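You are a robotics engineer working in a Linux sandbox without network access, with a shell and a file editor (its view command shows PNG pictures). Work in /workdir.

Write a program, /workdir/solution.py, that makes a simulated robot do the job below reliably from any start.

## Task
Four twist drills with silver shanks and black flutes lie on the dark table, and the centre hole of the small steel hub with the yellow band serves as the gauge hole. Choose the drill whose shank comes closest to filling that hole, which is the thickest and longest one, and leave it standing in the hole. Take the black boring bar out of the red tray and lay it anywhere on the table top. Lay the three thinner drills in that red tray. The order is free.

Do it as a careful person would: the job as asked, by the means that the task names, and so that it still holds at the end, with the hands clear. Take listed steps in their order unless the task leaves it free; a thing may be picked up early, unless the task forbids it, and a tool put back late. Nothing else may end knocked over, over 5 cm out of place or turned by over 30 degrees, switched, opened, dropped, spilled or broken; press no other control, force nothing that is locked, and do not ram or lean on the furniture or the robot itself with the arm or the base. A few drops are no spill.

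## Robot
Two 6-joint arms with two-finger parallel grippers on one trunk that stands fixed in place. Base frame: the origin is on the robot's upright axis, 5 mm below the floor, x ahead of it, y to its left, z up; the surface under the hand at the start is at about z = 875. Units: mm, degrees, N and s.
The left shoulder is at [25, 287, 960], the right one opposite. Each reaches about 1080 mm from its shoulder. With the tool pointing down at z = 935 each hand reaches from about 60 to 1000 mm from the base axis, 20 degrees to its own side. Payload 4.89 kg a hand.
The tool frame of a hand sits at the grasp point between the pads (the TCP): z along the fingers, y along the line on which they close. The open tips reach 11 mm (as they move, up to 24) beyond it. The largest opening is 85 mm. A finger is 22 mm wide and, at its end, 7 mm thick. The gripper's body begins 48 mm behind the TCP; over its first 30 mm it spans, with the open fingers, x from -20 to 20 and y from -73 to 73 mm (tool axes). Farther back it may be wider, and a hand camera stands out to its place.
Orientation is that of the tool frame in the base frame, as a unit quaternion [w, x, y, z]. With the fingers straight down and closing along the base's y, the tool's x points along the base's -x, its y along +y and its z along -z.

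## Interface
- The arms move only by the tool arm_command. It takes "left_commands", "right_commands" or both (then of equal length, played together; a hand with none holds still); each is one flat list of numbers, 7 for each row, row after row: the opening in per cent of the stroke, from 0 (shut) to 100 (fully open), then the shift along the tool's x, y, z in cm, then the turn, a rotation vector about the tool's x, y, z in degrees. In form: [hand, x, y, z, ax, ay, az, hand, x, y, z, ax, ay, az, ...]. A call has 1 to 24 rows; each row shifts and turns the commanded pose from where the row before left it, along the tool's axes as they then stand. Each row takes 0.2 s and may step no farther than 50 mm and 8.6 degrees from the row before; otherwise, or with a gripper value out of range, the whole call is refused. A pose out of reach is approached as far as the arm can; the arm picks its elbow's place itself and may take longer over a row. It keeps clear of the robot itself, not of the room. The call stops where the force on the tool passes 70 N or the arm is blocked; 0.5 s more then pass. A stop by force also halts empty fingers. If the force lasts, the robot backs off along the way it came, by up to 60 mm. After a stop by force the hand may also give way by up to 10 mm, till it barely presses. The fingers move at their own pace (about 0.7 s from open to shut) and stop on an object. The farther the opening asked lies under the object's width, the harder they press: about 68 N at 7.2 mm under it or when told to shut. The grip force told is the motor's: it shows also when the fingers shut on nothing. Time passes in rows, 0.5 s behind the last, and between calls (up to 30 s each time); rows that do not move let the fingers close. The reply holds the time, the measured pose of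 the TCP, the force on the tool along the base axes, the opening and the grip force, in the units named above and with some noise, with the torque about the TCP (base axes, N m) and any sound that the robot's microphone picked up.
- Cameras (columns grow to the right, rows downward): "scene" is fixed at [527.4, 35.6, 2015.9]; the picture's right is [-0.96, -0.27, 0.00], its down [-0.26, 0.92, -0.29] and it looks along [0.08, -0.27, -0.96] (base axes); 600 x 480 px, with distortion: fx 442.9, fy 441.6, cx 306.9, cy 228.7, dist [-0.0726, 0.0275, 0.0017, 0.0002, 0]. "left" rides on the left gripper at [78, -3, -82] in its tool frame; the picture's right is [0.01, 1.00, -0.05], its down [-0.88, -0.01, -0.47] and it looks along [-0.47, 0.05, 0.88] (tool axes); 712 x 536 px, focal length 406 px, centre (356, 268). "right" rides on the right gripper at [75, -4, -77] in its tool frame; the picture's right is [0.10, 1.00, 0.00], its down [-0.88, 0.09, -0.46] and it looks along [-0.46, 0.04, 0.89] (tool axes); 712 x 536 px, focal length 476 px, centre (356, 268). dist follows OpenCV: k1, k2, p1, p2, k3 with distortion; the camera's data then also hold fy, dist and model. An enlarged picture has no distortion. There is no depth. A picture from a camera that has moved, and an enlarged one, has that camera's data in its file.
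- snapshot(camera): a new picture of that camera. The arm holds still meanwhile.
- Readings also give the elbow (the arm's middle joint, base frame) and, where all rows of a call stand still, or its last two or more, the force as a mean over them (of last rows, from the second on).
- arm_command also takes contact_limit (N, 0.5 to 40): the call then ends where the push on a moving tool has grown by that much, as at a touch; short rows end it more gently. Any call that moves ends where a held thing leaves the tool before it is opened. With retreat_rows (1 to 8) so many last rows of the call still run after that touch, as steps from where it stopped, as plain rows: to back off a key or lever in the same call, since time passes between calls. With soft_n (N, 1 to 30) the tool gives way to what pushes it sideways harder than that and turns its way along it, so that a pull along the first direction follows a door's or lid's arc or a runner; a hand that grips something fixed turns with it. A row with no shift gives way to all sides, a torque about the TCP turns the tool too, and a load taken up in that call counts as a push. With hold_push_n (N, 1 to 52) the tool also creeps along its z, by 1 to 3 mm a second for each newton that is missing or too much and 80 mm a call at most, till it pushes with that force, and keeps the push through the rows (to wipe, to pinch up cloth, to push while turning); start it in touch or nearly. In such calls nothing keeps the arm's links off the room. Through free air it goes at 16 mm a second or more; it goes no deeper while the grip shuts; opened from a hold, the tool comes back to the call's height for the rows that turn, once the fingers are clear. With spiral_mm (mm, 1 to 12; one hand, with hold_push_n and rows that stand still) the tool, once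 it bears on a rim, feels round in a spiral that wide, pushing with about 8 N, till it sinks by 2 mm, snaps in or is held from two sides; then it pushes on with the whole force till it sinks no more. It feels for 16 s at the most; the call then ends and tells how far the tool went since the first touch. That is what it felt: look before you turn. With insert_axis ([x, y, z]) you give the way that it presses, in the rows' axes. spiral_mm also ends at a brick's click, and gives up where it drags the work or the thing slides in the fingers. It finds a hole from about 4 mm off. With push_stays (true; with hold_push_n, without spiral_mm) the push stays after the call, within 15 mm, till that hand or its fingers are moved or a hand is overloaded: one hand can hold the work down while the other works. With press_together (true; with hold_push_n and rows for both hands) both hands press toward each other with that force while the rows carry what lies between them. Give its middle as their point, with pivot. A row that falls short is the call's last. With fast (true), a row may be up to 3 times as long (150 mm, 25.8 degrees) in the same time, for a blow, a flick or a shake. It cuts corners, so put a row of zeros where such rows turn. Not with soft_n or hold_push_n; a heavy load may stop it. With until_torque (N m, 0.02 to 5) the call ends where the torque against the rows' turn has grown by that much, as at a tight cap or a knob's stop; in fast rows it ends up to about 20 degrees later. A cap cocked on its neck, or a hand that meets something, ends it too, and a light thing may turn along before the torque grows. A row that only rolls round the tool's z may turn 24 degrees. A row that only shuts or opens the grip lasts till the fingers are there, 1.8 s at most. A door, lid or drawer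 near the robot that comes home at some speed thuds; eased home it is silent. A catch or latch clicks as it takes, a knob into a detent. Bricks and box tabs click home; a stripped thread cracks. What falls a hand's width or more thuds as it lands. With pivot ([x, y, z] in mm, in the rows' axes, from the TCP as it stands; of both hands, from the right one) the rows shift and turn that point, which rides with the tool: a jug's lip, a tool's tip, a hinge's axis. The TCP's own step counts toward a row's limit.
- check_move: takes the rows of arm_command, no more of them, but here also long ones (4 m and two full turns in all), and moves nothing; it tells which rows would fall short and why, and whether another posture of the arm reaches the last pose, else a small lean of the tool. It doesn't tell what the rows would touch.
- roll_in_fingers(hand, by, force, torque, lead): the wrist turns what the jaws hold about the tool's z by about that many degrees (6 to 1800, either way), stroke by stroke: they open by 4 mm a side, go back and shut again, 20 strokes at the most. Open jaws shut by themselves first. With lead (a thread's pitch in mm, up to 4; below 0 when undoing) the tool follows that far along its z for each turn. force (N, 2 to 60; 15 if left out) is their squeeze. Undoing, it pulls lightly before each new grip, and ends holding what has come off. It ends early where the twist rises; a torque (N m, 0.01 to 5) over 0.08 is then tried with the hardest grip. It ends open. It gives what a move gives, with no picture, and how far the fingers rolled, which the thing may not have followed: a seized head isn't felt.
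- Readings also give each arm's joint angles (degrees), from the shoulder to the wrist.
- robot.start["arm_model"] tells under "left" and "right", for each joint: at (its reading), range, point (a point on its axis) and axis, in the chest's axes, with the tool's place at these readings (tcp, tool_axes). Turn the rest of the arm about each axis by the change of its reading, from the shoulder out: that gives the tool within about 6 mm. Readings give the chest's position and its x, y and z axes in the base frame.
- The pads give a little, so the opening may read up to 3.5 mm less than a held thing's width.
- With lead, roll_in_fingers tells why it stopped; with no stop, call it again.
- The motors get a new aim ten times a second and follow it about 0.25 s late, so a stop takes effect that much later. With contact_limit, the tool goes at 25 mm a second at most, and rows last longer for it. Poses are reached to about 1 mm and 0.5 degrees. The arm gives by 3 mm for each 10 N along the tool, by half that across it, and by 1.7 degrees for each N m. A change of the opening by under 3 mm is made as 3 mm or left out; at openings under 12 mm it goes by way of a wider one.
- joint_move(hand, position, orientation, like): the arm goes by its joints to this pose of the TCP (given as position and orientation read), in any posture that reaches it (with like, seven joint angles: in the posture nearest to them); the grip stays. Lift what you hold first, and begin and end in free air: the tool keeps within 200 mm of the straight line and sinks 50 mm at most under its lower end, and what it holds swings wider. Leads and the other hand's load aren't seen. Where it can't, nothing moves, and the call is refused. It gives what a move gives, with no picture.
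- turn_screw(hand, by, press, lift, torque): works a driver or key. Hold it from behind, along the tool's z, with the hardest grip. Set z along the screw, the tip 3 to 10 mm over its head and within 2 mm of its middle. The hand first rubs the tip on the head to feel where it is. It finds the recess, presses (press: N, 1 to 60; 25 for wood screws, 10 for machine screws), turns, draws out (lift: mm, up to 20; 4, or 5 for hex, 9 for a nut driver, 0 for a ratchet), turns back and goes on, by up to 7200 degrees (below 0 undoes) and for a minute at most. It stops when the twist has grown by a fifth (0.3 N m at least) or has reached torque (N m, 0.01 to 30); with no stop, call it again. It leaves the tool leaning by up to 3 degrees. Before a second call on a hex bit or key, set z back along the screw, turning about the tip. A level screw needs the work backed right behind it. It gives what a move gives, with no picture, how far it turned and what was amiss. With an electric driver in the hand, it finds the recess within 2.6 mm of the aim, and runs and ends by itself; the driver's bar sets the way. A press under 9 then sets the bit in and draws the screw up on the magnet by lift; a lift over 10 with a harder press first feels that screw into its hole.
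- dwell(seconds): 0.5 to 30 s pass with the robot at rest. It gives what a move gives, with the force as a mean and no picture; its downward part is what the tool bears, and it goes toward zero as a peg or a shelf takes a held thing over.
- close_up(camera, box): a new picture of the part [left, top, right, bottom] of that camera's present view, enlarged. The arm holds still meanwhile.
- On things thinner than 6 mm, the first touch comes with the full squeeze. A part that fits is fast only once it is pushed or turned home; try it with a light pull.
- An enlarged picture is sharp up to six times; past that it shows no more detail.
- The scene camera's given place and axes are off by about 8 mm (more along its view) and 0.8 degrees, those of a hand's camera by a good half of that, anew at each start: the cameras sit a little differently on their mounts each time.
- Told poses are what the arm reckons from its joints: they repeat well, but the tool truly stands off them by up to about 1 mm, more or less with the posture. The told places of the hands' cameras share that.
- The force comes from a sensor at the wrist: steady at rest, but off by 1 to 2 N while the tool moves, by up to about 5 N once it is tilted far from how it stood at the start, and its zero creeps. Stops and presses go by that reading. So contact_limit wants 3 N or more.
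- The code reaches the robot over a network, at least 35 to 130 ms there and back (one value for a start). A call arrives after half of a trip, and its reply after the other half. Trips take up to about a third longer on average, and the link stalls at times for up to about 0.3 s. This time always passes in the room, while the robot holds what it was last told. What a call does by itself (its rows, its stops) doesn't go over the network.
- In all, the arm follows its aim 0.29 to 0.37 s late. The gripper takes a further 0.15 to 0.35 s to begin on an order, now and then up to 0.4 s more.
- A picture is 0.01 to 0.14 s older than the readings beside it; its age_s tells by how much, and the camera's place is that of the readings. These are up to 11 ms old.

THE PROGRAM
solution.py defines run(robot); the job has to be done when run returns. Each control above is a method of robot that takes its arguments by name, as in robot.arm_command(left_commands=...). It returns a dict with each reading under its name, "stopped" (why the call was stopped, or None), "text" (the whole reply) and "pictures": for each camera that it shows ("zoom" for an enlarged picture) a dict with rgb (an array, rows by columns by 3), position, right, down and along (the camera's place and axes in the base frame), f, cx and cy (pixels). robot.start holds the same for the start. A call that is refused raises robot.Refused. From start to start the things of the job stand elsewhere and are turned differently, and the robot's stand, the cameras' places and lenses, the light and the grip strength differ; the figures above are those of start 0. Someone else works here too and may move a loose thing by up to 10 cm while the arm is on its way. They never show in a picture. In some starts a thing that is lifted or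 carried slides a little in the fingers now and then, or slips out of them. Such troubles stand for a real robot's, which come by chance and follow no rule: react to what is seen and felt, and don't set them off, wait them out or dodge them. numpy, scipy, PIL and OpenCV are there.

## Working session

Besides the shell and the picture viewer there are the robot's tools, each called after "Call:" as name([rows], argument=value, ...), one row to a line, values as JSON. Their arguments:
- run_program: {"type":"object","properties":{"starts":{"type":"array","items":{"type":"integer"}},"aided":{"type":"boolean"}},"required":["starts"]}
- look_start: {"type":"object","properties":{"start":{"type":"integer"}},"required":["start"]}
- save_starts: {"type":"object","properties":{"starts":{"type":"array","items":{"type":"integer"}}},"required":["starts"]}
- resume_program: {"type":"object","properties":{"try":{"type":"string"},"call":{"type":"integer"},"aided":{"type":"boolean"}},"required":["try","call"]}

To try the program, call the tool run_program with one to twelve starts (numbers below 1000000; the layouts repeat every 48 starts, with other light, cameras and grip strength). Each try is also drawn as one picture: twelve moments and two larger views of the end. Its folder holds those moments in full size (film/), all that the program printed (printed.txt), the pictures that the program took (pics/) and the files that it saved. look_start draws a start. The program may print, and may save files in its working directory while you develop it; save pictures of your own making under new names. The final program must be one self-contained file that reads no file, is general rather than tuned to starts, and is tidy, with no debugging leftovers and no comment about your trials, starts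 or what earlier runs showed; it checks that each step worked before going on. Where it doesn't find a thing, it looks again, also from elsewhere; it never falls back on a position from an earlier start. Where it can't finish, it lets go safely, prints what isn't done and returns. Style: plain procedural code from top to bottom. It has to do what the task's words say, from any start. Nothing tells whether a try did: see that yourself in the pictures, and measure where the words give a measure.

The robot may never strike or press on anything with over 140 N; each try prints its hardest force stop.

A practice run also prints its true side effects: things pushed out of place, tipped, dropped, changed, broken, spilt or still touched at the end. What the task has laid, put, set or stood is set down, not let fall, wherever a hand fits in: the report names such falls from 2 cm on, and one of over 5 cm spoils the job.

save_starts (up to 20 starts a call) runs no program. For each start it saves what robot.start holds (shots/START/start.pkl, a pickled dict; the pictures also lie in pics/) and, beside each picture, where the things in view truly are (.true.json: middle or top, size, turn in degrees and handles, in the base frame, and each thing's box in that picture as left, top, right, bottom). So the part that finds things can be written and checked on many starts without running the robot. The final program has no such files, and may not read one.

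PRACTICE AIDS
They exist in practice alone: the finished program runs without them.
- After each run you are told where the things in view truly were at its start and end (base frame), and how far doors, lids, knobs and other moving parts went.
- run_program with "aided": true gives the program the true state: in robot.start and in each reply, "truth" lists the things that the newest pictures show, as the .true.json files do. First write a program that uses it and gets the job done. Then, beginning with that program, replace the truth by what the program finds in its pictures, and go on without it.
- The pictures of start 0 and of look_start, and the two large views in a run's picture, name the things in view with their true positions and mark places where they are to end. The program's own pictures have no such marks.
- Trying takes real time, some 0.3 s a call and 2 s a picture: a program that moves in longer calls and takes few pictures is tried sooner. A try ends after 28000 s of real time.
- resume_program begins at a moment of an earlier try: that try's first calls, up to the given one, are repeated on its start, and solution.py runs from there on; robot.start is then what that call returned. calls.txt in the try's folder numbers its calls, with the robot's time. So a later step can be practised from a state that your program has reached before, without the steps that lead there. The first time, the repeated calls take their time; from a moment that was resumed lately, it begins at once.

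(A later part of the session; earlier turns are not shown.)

```bash
cd /workdir/dev; cat parts/55_look.py parts/60_grasp.py
```

```text
# ---------------------------------------------------------------- looking round

# Views that cover the table, the space under the tray and the tray: target, heading, pitch, distance.
VIEWS = (((-80, -340, 0), 30, 12, 350), ((40, -230, 0), 0, 38, 330), ((-110, -120, 0), 90, 48, 340),
         ((-20, -10, 85), 90, 25, 290), ((110, -120, 0), 90, 48, 340), ((190, -330, 0), 135, 12, 350))


def look_round(job, hand, stray=0.0):
    """Pictures of the whole work area by one hand; `stray` shifts the viewpoints at random."""
    shots = []
    for target, heading, pitch, distance in VIEWS:
        shift = job["rng"].uniform(-stray, stray, 3)
        posture = aim_camera(job, hand, target + shift * (1, 0.5, 0), heading + shift[2] / 2, pitch, distance)
        if posture is not None and travel(job, hand, posture):
            set_fingers(job, hand, STROKE)
            shots.append(shoot(job, hand))
    return shots


def in_sight(job, shots, name, rod):
    """Whether the pictures would show nearly all of a lying rod."""
    points = rod_balls(name, rod)[None, :, :3]
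    return np.mean(sum(rod_weight(job, shot, points, floor_under(rod)) for shot in shots) > 0.2) > 0.8


def check_rod(job, shots, name):
    """Bring a known rod's place up to date, or forget it if the pictures show that it isn't there."""
    rod = job["rods"][name]
    if in_sight(job, shots, name, rod):
        del job["rods"][name]
        seen = fit_rod(job, shots, name, rod, job["rods"].items())
        note(job, "check", name, seen, rod)  #DEV
        if seen["score"] > ROD_SEEN:
            job["rods"][name] = seen


def lies_as_seen(job, shot, name, rod):
    """Whether a close picture shows a rod's black part where it was, rather than shifted along itself."""
    length, thickness = RODS[name]
    floor, plane = floor_under(rod), np.array([rod["axis"], level(heading_of(rod["axis"]) + 90.0)])
    flat = plane_grid((-130, -36), (130, 36), 0.0, 1.0)[..., :2]
    grid, near = rod["centre"] + flat @ plane, abs(flat[:, 0, 1]) <= thickness / 2
    silver = without_rods(contrast_maps(job, [shot], grid, 1.0, floor), grid, job["rods"].items())[1]
    black = cv2.blur(np.clip(-2.0 * silver, 0.0, 1.0), (3, 3))[near].max(axis=0)
    seen = np.mean(rod_weight(job, shot, grid[near], floor) > 0.0, axis=0) > 0.7
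    shifts = np.arange(-100.0, 101.0, 2.0)
    share = (flat[0, :, 0] - shifts[:, None]) / length + 0.5
    fits = ((share > SILVER_SHARE[name == BAR]) & (share < 1.0)) @ (seen * (black - 0.6))
    note(job, "lies", name, shifts[fits.argmax()], fits.max() - fits[abs(shifts) < 11].max(), seen.sum())  #DEV
    job["dbg"] = black, seen  #DEV
    return fits.max() - fits[abs(shifts) < 11.0].max() < 999.0


def upright_strip(job, shot, heights, half_width, ahead):
    """The pixels of an upright strip that faces the camera, so far ahead of the hub's axis."""
    towards = unit((eye_of(job, shot)[0] - job["hub"]) * (1, 1, 0))
    row = job["hub"] + ahead * towards + np.outer(np.arange(-half_width, half_width + 1), np.cross(UP, towards))
    return project(job, shot, row + heights[:, None, None] * UP)


def shank_is_home(job, shot):
    """Whether a picture shows the hub's yellow band in its place, a short piece of silver shank over it, and flutes."""
    joint = BORE_FLOOR + SILVER_SHARE[0] * RODS[GAUGE][0]
    band, shank, flutes = (sample(log_colours(shot), upright_strip(job, shot, np.arange(low, low + 13.0), half, ahead))
                           for low, half, ahead in ((BAND_BOTTOM + 3, 28, NECK_RADIUS), (HUB_TOP + 2, 4, 6.0),
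                                                    (joint + 7, 4, 6.0)))
    yellow = np.mean(band[..., :2].min(axis=2) - band[..., 2], axis=0)
    banded = min(yellow[16:24].mean(), yellow[-24:-16].mean()) - max(yellow[:5].mean(), yellow[-5:].mean())
    note(job, "home", banded, shank.mean() - flutes.min(axis=1).mean())  #DEV
    return banded > 0.4 and shank.mean() - flutes.min(axis=1).mean() > 0.8


def hangs_as_taken(job, hand, shot):
    """Whether the held thick drill's shank shows where it should and in full length, as it doesn't once it has swung."""
    load = job["load"][hand]
    tcp, axes = tool_pose(job, hand)
    end, axis = tcp + axes @ rod_ends(GAUGE, load)[0], axes @ load["axis"]
    front = end + 7.0 * unit(np.cross(np.cross(axis, eye_of(job, shot)[0] - end), axis))
    heights = np.arange(78.0, -10.0, -0.5)
    pixels = project(job, shot, front + heights[:, None, None] * axis + np.outer(np.arange(-5, 6), axes[:, 1]))
    strip = sample(log_colours(shot), pixels).mean(axis=2)[pixels[..., 1].min(axis=1) > 2.0]
    light, even = strip.mean(axis=1), np.abs(strip[3:] - strip[:-3]).mean(axis=1) < 0.15
    joints = [k for k in range(14, min(72, len(even))) if even[k:k + 90].all() and not even[k - 1]]
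    note(job, "hangs", [(heights[k], light[k:k + 40].mean() - light[:k].min()) for k in joints])  #DEV
    return len(even) < 72 or any(light[k:k + 40].mean() - light[:k].min() > 0.4 for k in joints)


def check_standing(job, shots):
    """Enter the thick drill as standing in the hub if black flutes show over the bore, or strike it off if none do."""
    heights = np.arange(72.0, 150.0, 2.0)
    columns = 30 + np.round(np.outer(np.linspace(-0.1, 0.1, 11), heights)).astype(int)  # it may lean a little
    dark, shown = 0.0, 0
    for shot in shots:
        pixels = upright_strip(job, shot, heights, 30, 0.0)
        strip = cv2.blur(sample(log_colours(shot), pixels).mean(axis=2), (5, 1))
        seen = sample(open_view(job, shot, past_tray=False), pixels)[:, 12:-12].min(axis=1) > 0.99
        eye = eye_of(job, shot)[0] - job["hub"]
        seen &= (heights - HUB_TOP) * norm(eye[:2]) > (eye[2] - heights) * NECK_RADIUS  # not against the dark bore
        left, middle, right = (strip[np.arange(len(heights)), columns + aside] for aside in (-13, 0, 13))
        dark += np.max(np.clip((np.minimum(left, right) - middle) / 0.65, -1.0, 1.0) @ seen)
        shown += seen.sum()
    note(job, "standing", dark / max(shown, 1), shown)  #DEV
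    if shown >= 25 and dark > 0.5 * shown:
        job["rods"][GAUGE] = {"centre": job["hub"] + (BORE_FLOOR + RODS[GAUGE][0] / 2) * UP, "axis": UP}
    elif shown >= 25 and dark < 0.25 * shown and is_done(job, GAUGE):
        del job["rods"][GAUGE]


def is_done(job, name):
    rod = job["rods"].get(name)
    if rod is None:
        return False
    return rod["axis"][2] > 0.9 if name == GAUGE else floor_under(rod) == (0.0 if name == BAR else TRAY_FLOOR)


def missing_rods(job):
    return tuple(name for name in RODS if name not in job["rods"])


def seek_rods(job, shots):
    """Enter those of the missing rods that the pictures show."""
    for kinds, floors in (((BAR,), (TRAY_FLOOR, 0.0)), (DRILLS, (0.0, TRAY_FLOOR))):
        for floor in floors:
            names = tuple(name for name in missing_rods(job) if name in kinds)
            if names:
                job["rods"].update(find_rods(job, shots, names, floor))
                note(job, "seek", names, floor, np.array([[r["score"] for r in x] for x in job["dbg"]]))  #DEV


def note_hub(job, shots):
    """Bring the hub's place up to date if the pictures show it; tells whether they do."""
    hub = find_hub(job, shots)
    if hub is not None:
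        job["hub"] = hub
    return hub is not None


def take_stock(job, shots):
    """Bring all that is known of the loose things up to date from pictures of the whole work area."""
    if note_hub(job, shots) or is_done(job, GAUGE):
        check_standing(job, shots)
    else:
        job["hub"] = None
    job["castings"] = find_castings(job, shots) or job["castings"]
    for name in [name for name, rod in job["rods"].items() if rod["axis"][2] < 0.9]:
        check_rod(job, shots, name)
    seek_rods(job, shots)
    note(job, "stock", job["castings"], job["hub"], job["rods"])  #DEV


def find_tray(job):
    """Find the tray by the scene camera; failing that, draw the hands back and look again with all cameras."""
    shots = [dict(job["robot"].start["pictures"]["scene"], camera="scene")]
    for _ in range(2):
        if locate_tray(job, shots):
            return True
        for hand in HANDS:
            tcp, shoulder = tool_pose(job, hand)[0], to_cell(job, job["arms"][hand]["root"])
            glide(job, hand, tcp + 80.0 * unit((shoulder - tcp) * (1, 1, 0)), contact_limit=10.0)
            shots.append(shoot(job, hand))
        shots.append(dict(job["robot"].snapshot(camera="scene")["pictures"]["scene"], camera="scene"))
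    return locate_tray(job, shots)


def survey(job):
    """Look round with both hands, anew if need be, till their cameras are calibrated; then take stock."""
    shots = []
    for stray in (0.0, 50.0, 50.0):
        for hand in HANDS:
            if shots:
                park(job, other_hand(hand))
            shots += look_round(job, hand, stray)
            calibrated = calibrate(job, shots)
            if calibrated:
                fit_tray(job, shots)
                job["doubt"] = 0.0
        if calibrated:
            take_stock(job, shots)
            return True
    return False


def search(job):
    """Look round anew, with one hand and if need be with the other, till all things are found."""
    shots = []
    for hand in (job["hand"], other_hand(job["hand"])):
        park(job, other_hand(hand))
        job["hand"] = hand
        shots += look_round(job, hand, stray=50.0)
        if shots:
            take_stock(job, shots)
        if job["hub"] is not None and not missing_rods(job):
            return


# ---------------------------------------------------------------- choosing grips and places
# A grip is (offset of the pinch along the rod, turn of the hand against the rod, tilt of the hand, skew).
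# A skew grip swings the rod into line with the pads as they shut. A spot is (x, y, floor, heading).

APPROACH = 55.0  # the straight stretch before a grasp or a setting down
TIP_GAP = 0.8    # between the finger tips and the surface under a rod
HOVER = 36.0     # of the shank's end over the hub
PUSH = 55.0      # by which a rod is pushed aside if it can't be gripped where it lies


def ready_opening(name, skew=0.0):
    angle = np.radians(abs(skew))
    return RODS[name][1] / np.cos(angle) + 2 * PAD_HALF * np.tan(angle) + 19.0


def release_opening(name):
    return RODS[name][1] + 13.0


def grasp_poses(name, centre, heading, grip):
    """Tool poses that hold a lying rod, with the pads' lowest corners just clear of the surface."""
    offset, turn, tilt, skew = np.moveaxis(grip, -1, 0)
    axes = tool_axes(heading + turn + skew, tilt)
    height = RODS[name][1] / 2 - TIP_GAP
    sine, cosine = np.abs(np.sin(np.radians(tilt))), np.cos(np.radians(tilt))
    x = np.maximum(0.0, PAD_HALF - height / np.maximum(2 * sine, 1e-6))
    z = tip_reach(RODS[name][1]) - (height - (PAD_HALF - x) * sine) / cosine
    pinch = np.stack([np.sign(tilt) * x, 0.0 * x, z], axis=-1)
    return centre + offset[..., None] * level(heading) - np.einsum("...ij,...j->...i", axes, pinch), axes


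def picking_poses(name, rod, grip):
    """Tool poses that take a rod; the pads go down to the surface even if it leans on something."""
    centre = np.append(rod["centre"][:2], floor_under(rod) + RODS[name][1] / 2)
    return grasp_poses(name, centre, heading_of(rod["axis"]), grip)


def backed_off(tcp, axes, aside=0.0):
    """Where the TCP is before a grasp or after letting go; `aside` takes it farther back on the level."""
    return tcp + 6.0 * UP - APPROACH * axes[..., 2] - aside * unit(axes[..., 2] * (1, 1, 0))


def in_hand(name, grip):
    """A rod as a load: its place in the tool frame."""
    tcp, axes = grasp_poses(name, np.zeros(3), 0.0, grip * (1, 1, 1, 0))
    return {"name": name, "grip": grip * (1, 1, 1, 0), "centre": -tcp @ axes, "axis": axes[0]}


def lying_at(name, spots):
    return {"centre": spots[..., :3] + RODS[name][1] / 2 * UP, "axis": level(spots[..., 3])}


def laying_poses(load, spots):
    return grasp_poses(load["name"], lying_at(load["name"], spots)["centre"], spots[..., 3], load["grip"])


def standing_poses(load, foot, heading):
    """Tool poses that hold a drill upright, with its shank's end at a point."""
    x, y, z = load["axis"]
    axes = tool_axes(heading, np.degrees(np.arctan2(-x, -z)), np.degrees(np.arcsin(y)))
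    return foot - axes @ rod_ends(load["name"], load)[0], axes


def stretch_room(job, hand, near, far, axes, opening, load=None, ignore=None):
    """The least clearance on straight stretches of the TCP, each with its own fixed axes."""
    room = np.full(len(near), 1e3)
    spin = inverse(job, hand, near, axes)[:, 5]
    for share in np.linspace(0.0, 1.0, 4):
        live = room > 0.0
        if live.any():
            joints = inverse(job, hand, (near + share * (far - near))[live], axes[live])
            joints[np.abs(joints[:, 5] - spin[live]) > 90.0] = np.nan
            room[live] = np.minimum(room[live], clearance(job, hand, joints, opening, load, True, ignore))
    return room


def tightness(room):
    """The cost of having little room."""
    return np.where(room > 2.5, np.maximum(16.0 - room, 0.0) ** 2 / 45.0, np.inf)


def way_cost(job, hand, tcp, axes, start):
    return np.nan_to_num(norm((inverse(job, hand, tcp, axes) - start) * JOINT_LEVERS)) / 900.0


def grip_choices(name):
    """All grips of a rod, and what each costs for being awkward; heavy rods are best held near their middle."""
    length = RODS[name][0]
    if name == BAR:
        offsets, leeway = length * np.array([0.06, -0.12, 0.24]), 20.0
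    elif name == GAUGE:
        offsets, leeway = (2.0, 22.0, -30.0, 58.0, -64.0), 15.0
    else:
        offsets, leeway = (-0.2 * length, 0.04 * length, 0.24 * length, 10.0 - length / 2, length / 2 - 12.0), 50.0
    grips = np.column_stack(combinations(offsets, (0, 180), (-68, -60, -50, -40, -30, -15, 0, 15, 30, 40),
                                         np.array([-12, -6, 0, 6, 12]) * (2 if name == BAR else 1)))
    offset, _, tilt, skew = grips.T
    return grips, abs(offset - offsets[0]) / leeway + (tilt / 45.0) ** 2 + 2.0 * abs(skew) / skew.max()


def grip_options(job, hand, name, rod, grips, costs):
    """The grips by which a hand can take a lying rod, as (cost, hand, grip, posture)."""
    tcp, axes = picking_poses(name, rod, grips)
    costs = costs + way_cost(job, hand, tcp, axes, joints_now(job, hand))
    for skew in np.unique(abs(grips[:, 3])):
        some = abs(grips[:, 3]) == skew
        costs[some] += tightness(stretch_room(job, hand, tcp[some], backed_off(tcp, axes)[some], axes[some],
                                              ready_opening(name, skew), ignore=name))
    postures = inverse(job, hand, backed_off(tcp, axes), axes)
    return [(costs[k], hand, grips[k], postures[k]) for k in np.flatnonzero(np.isfinite(costs))]


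def spot_options(job, hand, load, floor, start):
    """Spots in the tray or on the table (floor 0) at which a hand can lay its load, and their costs; best first."""
    name = load["name"]
    if floor:
        headings = (np.array([[0], [180]]) + (-40, -20, 0, 20, 40)).ravel()
        spots = np.column_stack(combinations(np.arange(-125, 126, 25), np.arange(-40, 31, 14), [floor], headings))
    else:
        spots = np.column_stack(combinations(np.arange(-150, 301, 45), np.arange(-410, -119, 40), [floor],
                                             np.arange(0, 360, 30)))
    lying = lying_at(name, spots)
    points = lying["centre"] + np.linspace(-0.5, 0.5, 9)[:, None, None] * RODS[name][0] * lying["axis"]
    apart = things_distance(job, points, name).min(axis=0)
    if floor:
        inside = np.min(TRAY_HALF - abs(points[..., :2]), axis=(0, 2))
        costs = np.maximum(30.0 - apart, 0.0) / 15.0 + np.maximum(28.0 - inside, 0.0) / 10.0
        kept = (apart > 14.0) & (inside > 16.0)
    else:
        wished = 200.0 if name == BAR else 70.0
        inside = table_margin(points).min(axis=0)
        costs = np.maximum(1.0 - apart / wished, 0.0) * 4.0 + np.maximum(70.0 - inside, 0.0) / 25.0
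        kept = (apart > 30.0) & (inside > 35.0)
    tcp, axes = laying_poses(load, spots[kept])
    room = stretch_room(job, hand, tcp, tcp + APPROACH * UP, axes, release_opening(name), load, name)
    costs = costs[kept] + tightness(room) + way_cost(job, hand, tcp, axes, start)
    order = np.argsort(costs)[:np.isfinite(costs).sum()]
    return spots[kept][order], costs[order]


def standing_options(job, hand, load, start):
    """Headings from which a hand can stand its drill in the hub, and their costs; best first."""
    headings = np.arange(-180.0, 180.0, 15.0)
    tcp, axes = standing_poses(load, job["hub"] + BORE_FLOOR * UP, headings)
    room = np.minimum(stretch_room(job, hand, tcp + (HUB_TOP + HOVER) * UP, tcp + 56.0 * UP, axes, 40.0, load, GAUGE),
                      stretch_room(job, hand, tcp, backed_off(tcp, axes, 25.0), axes, STROKE, ignore=GAUGE))
    costs = tightness(room - 5.0) + way_cost(job, hand, tcp, axes, start)
    order = np.argsort(costs)[:np.isfinite(costs).sum()]
    return headings[order], costs[order]


def stands_up(grips):
    """Which grips hold the thick drill by its flutes, with the fingers pointing towards the shank."""
    offset, turn, tilt, skew = np.moveaxis(grips, -1, 0)
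    return (offset > 0) & (offset < 40) & (turn == 0) & (tilt <= -30) & (skew == 0)


def goal_cost(job, name, option):
    """What it costs to take a rod straight to where it belongs by a grip."""
    cost, hand, grip, posture = option
    if name != GAUGE:
        costs = spot_options(job, hand, in_hand(name, grip), 0.0 if name == BAR else TRAY_FLOOR, posture)[1]
    elif stands_up(grip):
        costs = standing_options(job, hand, in_hand(name, grip), posture)[1] + ((grip[2] + 90.0) / 40.0) ** 2
    else:
        costs = []
    return cost + min(costs, default=np.inf)


def cheapest(options, count):
    return sorted(options, key=lambda option: option[0])[:count]


def stopover(job, hand, load, start):
    """A spot on the table from which a held rod can go on to where it belongs by another grip, or None."""
    name = load["name"]
    grips, costs = grip_choices(name)
    plain = stands_up(grips) if name == GAUGE else costs < 0.7
    for spot in spot_options(job, hand, load, 0.0, start)[0][:60]:
        options = [option for either in HANDS
                   for option in grip_options(job, either, name, lying_at(name, spot), grips[plain], costs[plain])]
        if any(goal_cost(job, name, option) < 7.0 for option in cheapest(options, 3)):
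            return spot
    return None


def plan_move(job, name):
    """How to move a rod next: (hand, grip, whether it goes straight to where it belongs), or None."""
    job = with_arms_parked(job)
    grips, costs = grip_choices(name)
    costs = costs + job["rng"].uniform(0.0, 0.6 * job["misses"][name], len(costs))
    options = cheapest([option for hand in HANDS
                        for option in grip_options(job, hand, name, job["rods"][name], grips, costs)], 400)
    total, plan, failures = np.inf, None, collections.Counter()
    for option in options:
        cost, hand, grip, _ = option
        if cost + 0.8 < total and failures[hand, grip[1], grip[2]] < 2 and (name != GAUGE or stands_up(grip)):
            cost = goal_cost(job, name, option)
            if cost < total:
                total, plan = cost, (hand, grip, True)
            else:
                failures[hand, grip[1], grip[2]] += 1
    for cost, hand, grip, posture in options[:6]:
        if total > max(cost + 6.0, 9.0) and stopover(job, hand, in_hand(name, grip), posture) is not None:
            return hand, grip, False
    return plan


def pushed(name, rod, share, push):
    """Where a rod should come to lie when it is pushed sideways, at a share of its length off its middle."""
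    if not share:
        return {"centre": rod["centre"] + PUSH * push, "axis": rod["axis"]}
    pivot = -0.26 * np.sign(share) * RODS[name][0]
    axis = unit(rod["axis"] + PUSH * push / (share * RODS[name][0] - pivot))
    return {"centre": rod["centre"] + pivot * (rod["axis"] - axis), "axis": axis}


def plan_push(job, name):
    """A stroke of the shut fingers that brings a rod to where it can be gripped: (hand, from, to, axes), or None."""
    job, rod = with_arms_parked(job), job["rods"][name]
    length, thickness = RODS[name]
    turn, tilt = combinations(np.arange(0, 360, 15), (-68, -60, -50, -40, 0, 40))
    axes = tool_axes(heading_of(rod["axis"]) + turn, tilt)
    corner = np.sign(tilt)[:, None] * PAD_HALF * axes[..., 0] + tip_reach(0.0) * axes[..., 2]
    strokes = [(np.inf, None)]
    for share, side in itertools.product((0.0, -0.35, 0.35), (-90.0, 90.0)):
        push = level(heading_of(rod["axis"]) + side)
        after = pushed(name, rod, share, push)
        if table_margin(after["centre"]) < min(50.0, table_margin(rod["centre"])):
            continue
        gain = min([option[0] for hand in HANDS for option in grip_options(job, hand, name, after, *grip_choices(name))],
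                   default=10.0) + norm(after["centre"][:2] - WORK_AREA.mean(axis=0)) / 40.0
        first = rod["centre"] + share * length * rod["axis"] + (TIP_GAP - thickness / 2) * UP - corner
        first, last = first - (thickness + 15.0) * push, first + (PUSH - thickness) * push
        for hand in HANDS:
            room = np.min([stretch_room(job, hand, near, far, axes, 0.0, ignore=name) for near, far in
                           ((first, backed_off(first, axes)), (first, last), (last, backed_off(last, axes)))], axis=0)
            costs = gain + tightness(room) + (tilt / 45.0) ** 2 + job["rng"].uniform(0.0, job["misses"][name])
            best = costs.argmin()
            strokes.append((costs[best], (hand, first[best], last[best], axes[best])))
    return cheapest(strokes, 1)[0][1]
```

```bash
cd /workdir/dev; cat parts/70_handle.py devtail.py ld.py near.py slips.py; ls ../runs | tail -12
```

```text
# ---------------------------------------------------------------- handling the rods

def lower_to_touch(job, hand, tcp, axes):
    """Go to a pose and feel on downwards; gives how far above the pose the tool met something, or None."""
    if not (glide(job, hand, tcp + 4.0 * UP, axes, step=5.0, contact_limit=8.0)
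            or glide(job, hand, tcp - 8.0 * UP, axes, step=1.0, contact_limit=5.0)):
        return None
    note(job, "touch", tool_pose(job, hand)[0][2] - tcp[2])  #DEV
    return tool_pose(job, hand)[0][2] - tcp[2]


def feel_surface(job, hand, tcp, axes, gap):
    """Go in along the fingers and touch the surface that should lie `gap` under them; gives its offset, or None."""
    if glide(job, hand, tcp + 6.0 * UP - 25.0 * axes[:, 2], axes, step=5.0, contact_limit=8.0):
        return None
    touch = lower_to_touch(job, hand, tcp - gap * UP, axes)
    return touch if touch is not None and touch < 3.5 else None


def withdraw(job, hand, tcp, axes):
    """Go straight back to a pose in free air, also if a rod slips out on the way."""
    if glide(job, hand, tcp, axes, step=10.0) and not holds_load(job, hand):
        glide(job, hand, tcp, axes, step=10.0)


def has_moved(before, after):
    return norm(after["centre"] - before["centre"]) > 20.0 or after["axis"] @ before["axis"] < 0.99


def approach(job, hand, name, grip):
    """Bring the open fingers near a rod; tells whether it still lies there, with room to take it."""
    rod, opening = job["rods"][name], ready_opening(name, grip[3])
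    tcp, axes = picking_poses(name, rod, grip)
    job["opening"][hand] = opening
    if not travel(job, hand, inverse(job, hand, backed_off(tcp, axes), axes)[0]):
        return False
    shots = [shoot(job, hand)]
    note_hub(job, shots)
    check_rod(job, shots, name)
    if name not in job["rods"] or has_moved(rod, job["rods"][name]):
        return False
    return stretch_room(job, hand, tcp[None], backed_off(tcp, axes)[None], axes[None], opening, ignore=name)[0] > 0.0


def shut_on(job, hand, name, rod):
    """Shut the fingers; tells whether their width is that of the rod meant. A mistaken drill is renamed."""
    width = set_fingers(job, hand, 0.0)
    note(job, "width", name, width)  #DEV
    felt = min(DRILLS, key=lambda drill: abs(FLUTE_SPREAD * RODS[drill][1] - 0.8 - width))
    if name == BAR or not 5.0 < width < 18.0:
        return name == BAR and 13.0 < width < 23.0
    mistaken = (felt == GAUGE) != (name == GAUGE)
    if mistaken:
        job["rods"][felt] = rod
    return not mistaken


def pick_up(job, hand, name, grip):
    """Feel for the surface beside a rod that the hand has approached, grip the rod and draw it clear."""
    rod, opening = job["rods"].pop(name), job["opening"][hand]
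    tcp, axes = picking_poses(name, rod, grip)
    growth = (tip_reach(RODS[name][1]) - tip_reach(opening)) * -axes[2, 2]
    touch = feel_surface(job, hand, tcp, axes, TIP_GAP + growth)
    if touch is not None:
        tcp = tcp + touch * UP
        glide(job, hand, tcp, axes)
        if lies_as_seen(job, shoot(job, hand), name, rod) and shut_on(job, hand, name, rod):
            here, axes_here = tool_pose(job, hand)
            job["load"][hand] = dict(in_hand(name, grip), axis=unit(rod["axis"] @ axes_here * (1, 0, 1)),
                                     centre=(rod["centre"] + touch * UP - here) @ axes_here * (1, 0, 1))
            glide(job, hand, tcp + 6.0 * UP, axes, step=3.0)
        else:
            set_fingers(job, hand, opening)
    withdraw(job, hand, backed_off(tcp, axes), axes)
    return holds_load(job, hand)


def push_free(job, name):
    """Push a rod out of a place in which no grip fits; it has to be looked for afterwards."""
    stroke = plan_push(job, name)
    note(job, "push", name, stroke and stroke[:3], stroke and stroke[3][:, 2])  #DEV
    if stroke is not None:
        hand, first, last, axes = stroke
        job["hand"], job["opening"][hand] = hand, 0.0
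        if park(job, other_hand(hand)) and travel(job, hand, inverse(job, hand, backed_off(first, axes), axes)[0]):
            touch = feel_surface(job, hand, first, axes, TIP_GAP)
            if touch is not None:
                glide(job, hand, first + touch * UP, axes)
                glide(job, hand, last + touch * UP, axes, step=4.0, contact_limit=12.0)
            withdraw(job, hand, backed_off(tool_pose(job, hand)[0], axes), axes)
    del job["rods"][name]


def holds_load(job, hand):
    """Whether the hand has a rod, going by the fingers' width; a load that has slipped out is struck off."""
    load = job["load"][hand]
    if load is not None and job["reading"][hand + "_gripper_width"] < 0.4 * RODS[load["name"]][1]:
        print(f"The {load['name']} has slipped out of the fingers.")
        job["load"][hand] = None
        job["fallen"].add(load["name"])
    return job["load"][hand] is not None


def carry(job, hand, posture):
    return holds_load(job, hand) and travel(job, hand, posture) & holds_load(job, hand)


def lay_down(job, hand, spots):
    """Lay the held rod at the first of the spots that proves free, and look whether it lies there."""
    load = job["load"][hand]
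    name, allowed = load["name"], 6.0
    for spot in spots:
        tcp, axes = laying_poses(load, spot)
        note(job, "lay", name, spot)  #DEV
        if not carry(job, hand, inverse(job, hand, tcp + APPROACH * UP, axes)[0]):
            continue
        shoot(job, hand)  #DEV
        touch = lower_to_touch(job, hand, tcp, axes)
        if touch is not None and touch > 3.0 and holds_load(job, hand):  # a rod that hangs askew is pressed level
            glide(job, hand, tcp, axes, step=1.5, contact_limit=12.0)
            touch = tool_pose(job, hand)[0][2] - tcp[2]
        if touch is not None and touch < allowed and holds_load(job, hand):
            set_fingers(job, hand, release_opening(name))
            job["load"][hand], job["rods"][name] = None, lying_at(name, spot)
            job["fallen"].discard(name)
        withdraw(job, hand, tcp + APPROACH * UP, axes)
        if name in job["rods"]:
            check_rod(job, [shoot(job, hand)], name)
            return name in job["rods"]
        allowed = 18.0  # an early touch at two spots means that the rod has slid in the fingers
    return False


def sink_into_bore(job, hand, load, heading):
    """Lower the shank into the bore, trying round about if it lands on the rim; tells whether it is home."""
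    home, axes = standing_poses(load, job["hub"] + BORE_FLOOR * UP, heading)
    depth = HUB_TOP - BORE_FLOOR
    over = home + (depth + 12.0) * UP
    for shift in [np.zeros(3), *2.0 * level([0, 120, 240, 60, 180, 300]), *4.2 * level(160 * np.arange(9))]:
        if glide(job, hand, over + shift, axes, step=4.0, contact_limit=5.0):
            return False
        if not glide(job, hand, home + shift + (depth - 12.0) * UP, axes, step=1.5, contact_limit=5.0):
            lower_to_touch(job, hand, home + shift, axes)
        short = tool_pose(job, hand)[0][2] - home[2]
        note(job, "peck", shift, short)  #DEV
        if short < depth / 2 or not holds_load(job, hand):
            return holds_load(job, hand) and shank_is_home(job, shoot(job, hand))
        over = home + (max(short, depth) + 4.0) * UP
        glide(job, hand, over + shift, axes, step=3.0)
    return False


def stand_in_hub(job, hand):
    """Stand the held drill in the hub, let go and look whether it stands."""
    load = job["load"][hand]
    for heading in standing_options(job, hand, load, joints_now(job, hand))[0][:7:3]:
        hover, axes = standing_poses(load, job["hub"] + (HUB_TOP + HOVER) * UP, heading)
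        note(job, "hub", job["hub"], heading, load["grip"])  #DEV
        if not carry(job, hand, inverse(job, hand, hover, axes)[0]):
            continue
        if not (hangs_as_taken(job, hand, shoot(job, hand)) and sink_into_bore(job, hand, load, heading)):
            withdraw(job, hand, np.append(tool_pose(job, hand)[0][:2], hover[2]), axes)
            return False
        set_fingers(job, hand, 50.0)
        job["load"][hand] = None
        withdraw(job, hand, backed_off(*tool_pose(job, hand), 25.0), axes)
        check_standing(job, [shoot(job, hand)])
        return GAUGE in job["rods"]
    return False


def move_rod(job, name):
    """Take a rod to where it belongs, or to a stopover on the table; tells whether that worked."""
    plan = plan_move(job, name)
    note(job, "plan", name, plan)  #DEV
    if plan is None:
        if not is_done(job, name):
            push_free(job, name)
        return False
    hand, grip, straight = plan
    job["hand"] = hand
    if not (park(job, other_hand(hand)) and approach(job, hand, name, grip) and pick_up(job, hand, name, grip)):
        return False
    load, posture = job["load"][hand], joints_now(job, hand)
    if not straight:
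        spot = stopover(with_arms_parked(job), hand, load, posture)
        return spot is not None and lay_down(job, hand, [spot])
    if name == GAUGE:
        return stand_in_hub(job, hand)
    return lay_down(job, hand, spot_options(job, hand, load, 0.0 if name == BAR else TRAY_FLOOR, posture)[0][:12:4])


def let_go(job, hand):
    """Lower a held rod on to whatever lies under it and open the fingers; it has to be looked for afterwards."""
    name = job["load"][hand]["name"]
    tcp, axes = tool_pose(job, hand)
    if glide(job, hand, tcp * (1, 1, 0), axes, step=4.0, contact_limit=6.0) and holds_load(job, hand):
        set_fingers(job, hand, release_opening(name))
        job["load"][hand] = None
        job["fallen"].add(name)
    withdraw(job, hand, tcp, axes)


def put_aside(job):
    """Lay whatever the hands still hold on a free part of the table or, failing that, where they are."""
    for hand in HANDS:
        if holds_load(job, hand):
            lay_down(job, hand, spot_options(job, hand, job["load"][hand], 0.0, joints_now(job, hand))[0][:50:10])
        if holds_load(job, hand):
            let_go(job, hand)


# ---------------------------------------------------------------- the job

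def waiting_rods(job):
    """The rods yet to be moved; one that has merely fallen into its place is taken up again and laid properly."""
    return [name for name in (BAR,) + DRILLS
            if (not is_done(job, name) or name in job["fallen"] - {GAUGE}) and job["misses"][name] < 8]


def work(job):
    """Move the rods one by one, the bar first and the thick drill last; look round after any mishap and at the end."""
    went_well = True
    for _ in range(40):
        put_aside(job)
        if not (went_well and waiting_rods(job)) or missing_rods(job) or job["hub"] is None:
            search(job)
        if not waiting_rods(job):
            break
        name = min(waiting_rods(job), key=lambda name: (name == GAUGE, job["misses"][name] // 3))
        if name not in job["rods"] or name == GAUGE and job["hub"] is None:
            job["misses"][name] += 3
        else:
            went_well = move_rod(job, name)
            job["misses"][name] += not went_well
    put_aside(job)
    for hand in (job["hand"], other_hand(job["hand"])):
        park(job, hand)


def new_job(robot):
    start = robot.start
    job = {"robot": robot, "reading": start, "rng": np.random.default_rng(0),
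           "arms": {hand: arm_measures(start, hand) for hand in HANDS},
           "opening": dict.fromkeys(HANDS, STROKE), "load": dict.fromkeys(HANDS), "hand": HANDS[-1],
           "mount": {camera: np.zeros(6) for camera in HANDS + ("scene",)}, "eye": {},
           "origin": np.zeros(3), "yaw": 0.0, "doubt": 25.0,
           "castings": [], "hub": None, "rods": {}, "fallen": set(), "misses": dict.fromkeys(RODS, 0)}
    for hand in HANDS:
        tcp, axes = tool_pose(job, hand)
        picture = start["pictures"][hand]
        job["eye"][hand] = (picture["position"] - tcp) @ axes, picture["along"] @ axes
    return job


def run(robot):
    job = new_job(robot)
    dev_start(job)  #DEV
    for _ in range(3):
        try:
            if job["rods"] or find_tray(job) and survey(job):
                work(job)
            break
        except robot.Refused as refusal:
            print(f"A call was refused: {refusal}")
    undone = [name for name in RODS if not is_done(job, name)]
    print("Not in its place: " + ", ".join(undone) if undone else "The job is done.")
    dev_end(job)  #DEV


DEVLOG = {}
def note(job, *a):
    with np.printoptions(precision=2, suppress=True, linewidth=250), open('log.txt', 'a') as f:
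        fm = lambda r: f"{r['centre'].round(1)}h{heading_of(r['axis']):.0f}s{r.get('score', 0):.2f}"
        a = [fm(x) if isinstance(x, dict) and 'centre' in x else {k[:4]: fm(v) for k, v in x.items()} if isinstance(x, dict) and set(x) & set(RODS) else round(x, 2) if isinstance(x, float) else x for x in a]
        print(f"[{DEVLOG.get('n')}] {job['reading']['t']:.1f}", *a, file=f)
def dev_start(job):
    import time, types
    robot = job['robot']; DEVLOG.update(n=0, shots=[], t0=time.time())
    def wrap(name):
        def call(**k):
            DEVLOG['n'] += 1
            r = getattr(robot, name)(**k)
            if name == 'arm_command':
                h = 'left' if 'left_commands' in k else 'right'; j = dict(job, reading=r)
                snd = [l for l in r['text'].split('\n') if 'sound' in l.lower() or 'heard' in l.lower()]
                note(j, '   ', h, len(k[h + '_commands']) // 7, {a: b for a, b in k.items() if 'comm' not in a} or '', tool_pose(j, h)[0], 'F', r[h + '_ft_force'], 'w', r[h + '_gripper_width'], r['stopped'] or '', snd or '')
            if 'truth' in r and name in ('snapshot', 'close_up'): DEVLOG['truth'] = r['truth']
            return r
        return call
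    job['robot'] = types.SimpleNamespace(start=robot.start, Refused=robot.Refused, **{n: wrap(n) for n in ('arm_command', 'snapshot', 'close_up', 'dwell')})
_shoot = shoot
def shoot(job, hand):
    import pickle, copy
    s = _shoot(job, hand)
    T = DEVLOG.pop('truth', None)
    pickle.dump((copy.deepcopy({k: ({a: b for a, b in v.items() if a != 'pictures'} if k == 'reading' else v) for k, v in job.items() if k not in ('robot', 'fit', 'dbg')}),
                 dict(s, rgb=cv2.imencode('.png', s['rgb'])[1]), T), open(f"s{DEVLOG['n']:03d}.pkl", 'wb'))
    if isinstance(T, dict): T = T['things']
    out = []
    for t in T or []:
        if 'centre' in t and 'size' in t and job['doubt'] == 0 and job['rods'] and t['name'][:3] != 'job':
            key = f"{t['name'][:4]}{t['size'][0]:.0f}" + (str(int(to_cell(job, t['centre'])[0] > 500)) if t['name'][:4] == 'carr' else ''); val = (t['centre'], t['yaw'], t['tilt'])
            if DEVLOG.get(key) != val: out.append(f"{key}{to_cell(job, t['centre']).round()}y{wrapped(t['yaw'] - job['yaw']):.0f}t{t['tilt']}")
            DEVLOG[key] = val
            L = job['load'][hand]
            if L is not None and t['name'][:4] in ('bori', 'twis') and abs(t['size'][0] - RODS[L['name']][0]) < 9:
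                tcp, axes = tool_pose(job, hand); out.append(f"INHAND{(to_cell(job, t['centre']) - tcp - axes @ L['centre']).round(1)} h{t['foot_top_z'][1] - t['foot_top_z'][0]}")
    note(job, 'shot', hand, *out)
    return s
def dev_end(job):
    import time
    print('t', round(job['reading']['t']), 'real', round(time.time() - DEVLOG['t0']), list(job['misses'].values()))
from off import *
from sol import *
import glob,sys
def ld(run,n):
    job,s,T=pickle.load(open(f'/workdir/runs/{run}/s{int(n):03d}.pkl','rb'))
    s['rgb']=cv2.imdecode(s['rgb'],1)
    if isinstance(T,dict): T=T['things']
    return job,s,T
def gam(s): return (255*(s['rgb'][:,:,::-1]/255.)**0.7).astype(np.uint8).copy()
if __name__=='__main__':
    ims=[]
    for n in sys.argv[3:]:
        im=gam(ld(sys.argv[1],n)[1]); cv2.putText(im,n,(5,20),0,.7,(0,255,255),2); ims.append(im)
    mont(ims,min(3,len(ims)),'/workdir/view/a.png',float(sys.argv[2]))
import re,sys,glob,numpy as np
for f in sorted(x for a in sys.argv[1:] for x in glob.glob(f'/workdir/runs/{a}*/log.txt')):
    t=open(f).read()
    touch=[float(x) for x in re.findall(r'\d touch (-?[\d.]+)',t)]
    chk=sorted((float(b),a[:4]) for a,b in re.findall(r'check (\w+) \w+ \[[^\]]*\]h-?\d+s([\d.]+)',t))
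    F=[(round(np.linalg.norm(eval(b))),a) for a,b in re.findall(r'\[(\d+)\][^\n]* F (\[[^\]]*\])',t)]
    home=re.findall(r'\d home (-?\d+\.\d)\d* (-?\d+\.\d)',t); st=re.findall(r'standing (-?\d\.\d\d?)',t)
    print(f.split('/')[-2],'touch',min(touch),max(touch),'chk',*[f'{b}{a}' for a,b in chk[:3]],'F',max(F),'home',*['/'.join(h) for h in home],'st',st[-1],'peck',t.count(' peck '),'push',t.count(' push '),'stop',t.count('False)'),'stock',t.count(' stock '))
import re,sys,glob,numpy as np
K={'thin':'twis100','second':'twis112','third':'twis124','thick':'twis148','boring':'bori\\d+'}
for f in sorted(x for a in sys.argv[1:] for x in glob.glob(f'/workdir/runs/{a}*/log.txt')):
    L=open(f).read().split('\n'); name=None; out=[]
    for i,l in enumerate(L):
        m=re.search(r'\] ([\d.]+) width (\w+)',l)
        if m: name=m[2]; t0=float(m[1])
        if 'left the tool' in l:
            p=np.fromstring(re.search(r'\[([^\[\]]*)\] F ',l)[1],sep=' '); t=float(l.split()[1]); e='?'
            for l2 in L[i:]:
                m=re.search(K[name]+r'\[([^\]]*)\]',l2)
                if m: e=np.fromstring(m[1],sep=' ').astype(int).tolist(); break
            out.append(f"{l.split()[0]}{name}+{t-t0:.0f}s{p.round().astype(int).tolist()}>{e}".replace(', ',','))
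        if 'blocked' in l: out.append(l.split()[0]+'BLOCKED')
    if out: print(f.split('/')[-2],*out)
020_start95
020_start97
020_start98
020_start99
021_start100
021_start101
021_start108
021_start114
021_start123
021_start127
021_start142
021_start187
```

```bash
cd /workdir/dev; python3 near.py 021; python3 slips.py 017 018 019 020 021; grep -h ' lies ' ../runs/021*/log.txt | awk '{print $4,$6,$7,$8}' | sort -k3 -n -r | head -60 | tr '\n' ';'
```

```text
021_start100 touch -1.08 4.48 chk seco0.62 seco0.74 bori0.75 F (5, '41') home 2.4/2.2 st 0.84 peck 1 push 0 stop 0 stock 3
021_start101 touch -3.23 0.07 chk seco0.61 bori0.75 bori0.78 F (5, '37') home 2.0/2.3 st 0.94 peck 1 push 0 stop 0 stock 3
021_start108 touch -0.92 1.61 chk thir0.66 thir0.69 thir0.7 F (6, '62') home 1.2/2.1 st 0.92 peck 7 push 1 stop 0 stock 18
021_start114 touch -0.61 0.05 chk thin0.25 thin0.26 thin0.26 F (5, '37') home 1.8/2.3 st 1.0 peck 1 push 0 stop 0 stock 7
021_start123 touch -0.61 6.08 chk bori0.69 seco0.69 thir0.7 F (5, '38') home 1.4/2.7 st 0.77 peck 8 push 0 stop 1 stock 6
021_start127 touch -0.42 0.49 chk bori0.61 thin0.68 thir0.68 F (7, '36') home 2.1/2.2 st 1.0 peck 2 push 1 stop 0 stock 5
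021_start142 touch -0.99 0.98 chk bori0.62 bori0.63 bori0.64 F (5, '39') home 1.5/2.4 st 1.0 peck 1 push 1 stop 0 stock 5
021_start187 touch -0.54 3.23 chk bori0.63 bori0.67 thir0.71 F (5, '37') home 1.4/2.7 st 0.99 peck 1 push 0 stop 1 stock 3
018_start67 [36]boring+8s[-147,-189,153]>[-135,-188,11]
018_start71 [52]thin+5s[-14,-114,75]>[-15,-97,4] [75]thin+5s[4,-267,111]>[-31,-218,4] [97]thin+3s[-22,-167,78]>[-30,-209,4] [137]third+2s[-150,-246,66]>[-126,-298,6]
018_start72 [67]second+2s[-81,-85,36]>[-81,-80,5] [92]second+9s[-75,-80,204]>[-47,-98,5]
018_start73 [105]third+3s[-125,-161,69]>[-146,-168,5]
018_start74 [67]second+5s[-110,-257,86]>[-102,-162,5] [106]third+3s[-173,-126,74]>[-154,-108,6] [131]third+5s[-154,-186,76]>[-184,-175,6]
018_start78 [36]boring+7s[-75,-391,87]>[-51,-329,10] [91]second+3s[-69,-118,76]>[-54,-104,5] [115]second+6s[-36,-143,117]>[-37,-184,5] [138]second+7s[-8,-147,167]>[-23,-164,5] [196]thick+7s[135,-281,102]>[137,-264,8]
018_start80 [68]second+3s[-104,-193,51]>[-101,-201,4] [92]second+6s[-26,-105,178]>[-102,-107,4]
019_start74 [53]thin+3s[-29,-106,74]>[-28,-72,4] [75]thin+51s[-32,-96,28]>[-99,-200,4]
019_start83 [56]thin+8s[-53,-26,149]>[-49,-22,89] [82]thin+5s[-6,-12,165]>[-27,-12,145] [173]thick+2s[37,-252,63]>[37,-281,8]
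019_start84 [89]third+6s[-149,-170,93]>[-169,-173,5] [132]thick+17s[-104,-424,116]>[25,-768,-863]
019_start86 [52]thin+3s[11,-222,71]>[15,-213,3] [126]thick+7s[3,-303,112]>[-100,-399,94]
020_start132 [67]second+7s[15,-136,165]>[-65,-79,3]
020_start99 [103]third+7s[-31,-182,135]>[-24,-192,5]
021_start101 [92]third+7s[-23,-128,146]>[-37,-118,5]
021_start108 [36]boring+3s[-107,-4,173]>[-90,0,94] [122]second+2s[-82,-119,66]>[-110,-78,4] [164]third+3s[-182,-160,85]>[-589,20,-865] [311]thick+3s[50,-152,75]>[63,-195,7]
021_start123 [54]thin+10s[45,-183,126]>[63,-128,4] [78]thin+6s[-29,-128,167]>[-1,-130,4] [105]thin+10s[-68,-13,119]>[-45,-3,89] [149]third+6s[-140,-166,135]>[-148,-154,5]
021_start127 [55]thin+7s[48,-208,118]>[54,-222,3]
021_start142 [130]third+3s[-175,-258,86]>[-25,-13,143]
021_start187 [129]thick+3s[8,-156,67]>[24,-172,7]
thin 84.0 34.66855 163;boring 68.0 11.358471 164;boring 54.0 10.080574 167;third 54.0 9.8197565 165;third -44.0 6.633811 107;boring 42.0 2.6187286 145;third -42.0 2.4799309 128;boring 24.0 0.38040543 168;thin 94.0 0.36943644 37;thick -16.0 0.34451866 174;thick -20.0 0.26281166 164;thin 70.0 0.2316804 24;third 8.0 0.0 184;third 4.0 0.0 244;third 4.0 0.0 237;third 2.0 0.0 183;third 2.0 0.0 166;third 0.0 0.0 166;third 0.0 0.0 148;third -4.0 0.0 203;third -4.0 0.0 169;thin 8.0 0.0 127;thin 2.0 0.0 196;thin 2.0 0.0 176;thin 2.0 0.0 165;thin 0.0 0.0 192;thin 0.0 0.0 170;thin 0.0 0.0 165;thin 0.0 0.0 163;thin -8.0 0.0 168;thin -100.0 0.0 8;thin -100.0 0.0 0;thick 4.0 0.0 177;thick 2.0 0.0 174;thick 2.0 0.0 173;thick 2.0 0.0 167;thick 2.0 0.0 162;thick 2.0 0.0 160;thick 2.0 0.0 149;thick 0.0 0.0 178;thick 0.0 0.0 166;thick -100.0 0.0 0;second 4.0 0.0 257;second 4.0 0.0 247;second 2.0 0.0 68;second 2.0 0.0 192;second 10.0 0.0 235;second 0.0 0.0 260;second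 0.0 0.0 177;second -4.0 0.0 229;second -2.0 0.0 260;boring 2.0 0.0 161;boring 0.0 0.0 185;boring 0.0 0.0 165;boring 0.0 0.0 153;boring -6.0 0.0 143;17 5.0} [ -10.88;16 5.0} [ 105.99;16 5.0} [ -76.29;15 5.0} [-79.05 -31.18;
```

```bash
cd /workdir/dev; grep ' lies ' ../runs/021*/log.txt | grep -v contact | awk '$7>2' ; cat t20.py | head -40; sed -n '/^\[155\]/,/^\[170\]/p' ../runs/021_start108/log.txt | cut -c1-260
```

```text
../runs/021_start101/log.txt:[33] 81.2 lies boring bar 42.0 2.6187286 145
../runs/021_start101/log.txt:[88] 190.8 lies third drill -42.0 2.4799309 128
../runs/021_start101/log.txt:[113] 239.4 lies third drill -44.0 6.633811 107
../runs/021_start108/log.txt:[58] 121.8 lies boring bar 68.0 11.358471 164
../runs/021_start127/log.txt:[33] 80.0 lies boring bar 54.0 10.080574 167
../runs/021_start127/log.txt:[75] 157.5 lies thin drill 84.0 34.66855 163
../runs/021_start142/log.txt:[104] 214.8 lies third drill 54.0 9.8197565 165
from ld import *
import re
ims=[]
for run in ('019_start72','019_start83','019_start88'):
    L=open(f'/workdir/runs/{run}/log.txt').read()
    for key in ('hangs','home'):
        job,s,T=ld(run,re.findall(r'\[(\d+)\] [\d.]+ '+key,L)[-1]); ims.append(gam(s))
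mont(ims[::2]+ims[1::2],3,'/workdir/view/a.png',.5)
[155] 318.6     left 18  [-185.75 -160.96   86.88] F [1.2, -0.9, -0.2] w 29.4  
[156] 318.6 shot left
[156] 318.6 check third drill [-174.6 -117.2    5.4]h81s0.90 [-177.  -118.8    5.4]h79s0.66
[157] 320.9     left 7 {'contact_limit': 8.0} [-179.37 -151.11   57.88] F [1.0, -0.9, -0.2] w 29.4  
[158] 322.8     left 6 {'contact_limit': 8.0} [-179.45 -145.81   29.38] F [1.1, -1.2, 0.1] w 29.4  
[159] 325.1     left 12 {'contact_limit': 5.0} [-179.66 -145.89   25.18] F [0.8, -0.4, 0.2] w 29.4 stopped in row 9 (left hand): the force on the tool changed by as much as was asked; the commanded pose now lies on the row's line, as far along as the tool got 
[159] 325.1 touch -0.58
[160] 326.0     left 1  [-179.17 -144.59   26.38] F [1.0, -1.2, -0.3] w 29.4  
[161] 326.0 shot left
[161] 326.0 lies third drill 4.0 0.0 244
[162] 327.6     left 2  [-179.32 -144.45   26.38] F [1.2, -1.0, -0.4] w 12.5  
[162] 327.6 width third drill 12.5
[163] 329.1     left 3  [-178.64 -145.19   33.38] F [1.1, -0.6, -2.1] w 12.5  
[164] 330.8     left 6  [-181.71 -159.74   85.28] F [1.7, -1.4, -0.7] w 0.0 stopped in row 6 (left hand): the held thing left the tool; the commanded pose is now the measured one 
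[165] 331.6     left 1  [-181.15 -159.71   86.08] F [1.3, -0.9, -0.6] w 0.0  ['heard: thud, thud']
[166] 335.1     left 14  [-133.93 -336.37  243.78] F [1.9, 0.3, -0.1] w 0.0  
[167] 337.0     left 2  [-133.87 -336.16  243.68] F [2.2, 0.0, -0.5] w 85.1  
[168] 337.0 shot left twis124[-589.   20. -865.]y-119t0
[169] 339.4     left 8  [ -20.65 -235.22  196.18] F [-0.6, -0.5, 0.1] w 85.1  
[170] 339.4 shot left
```

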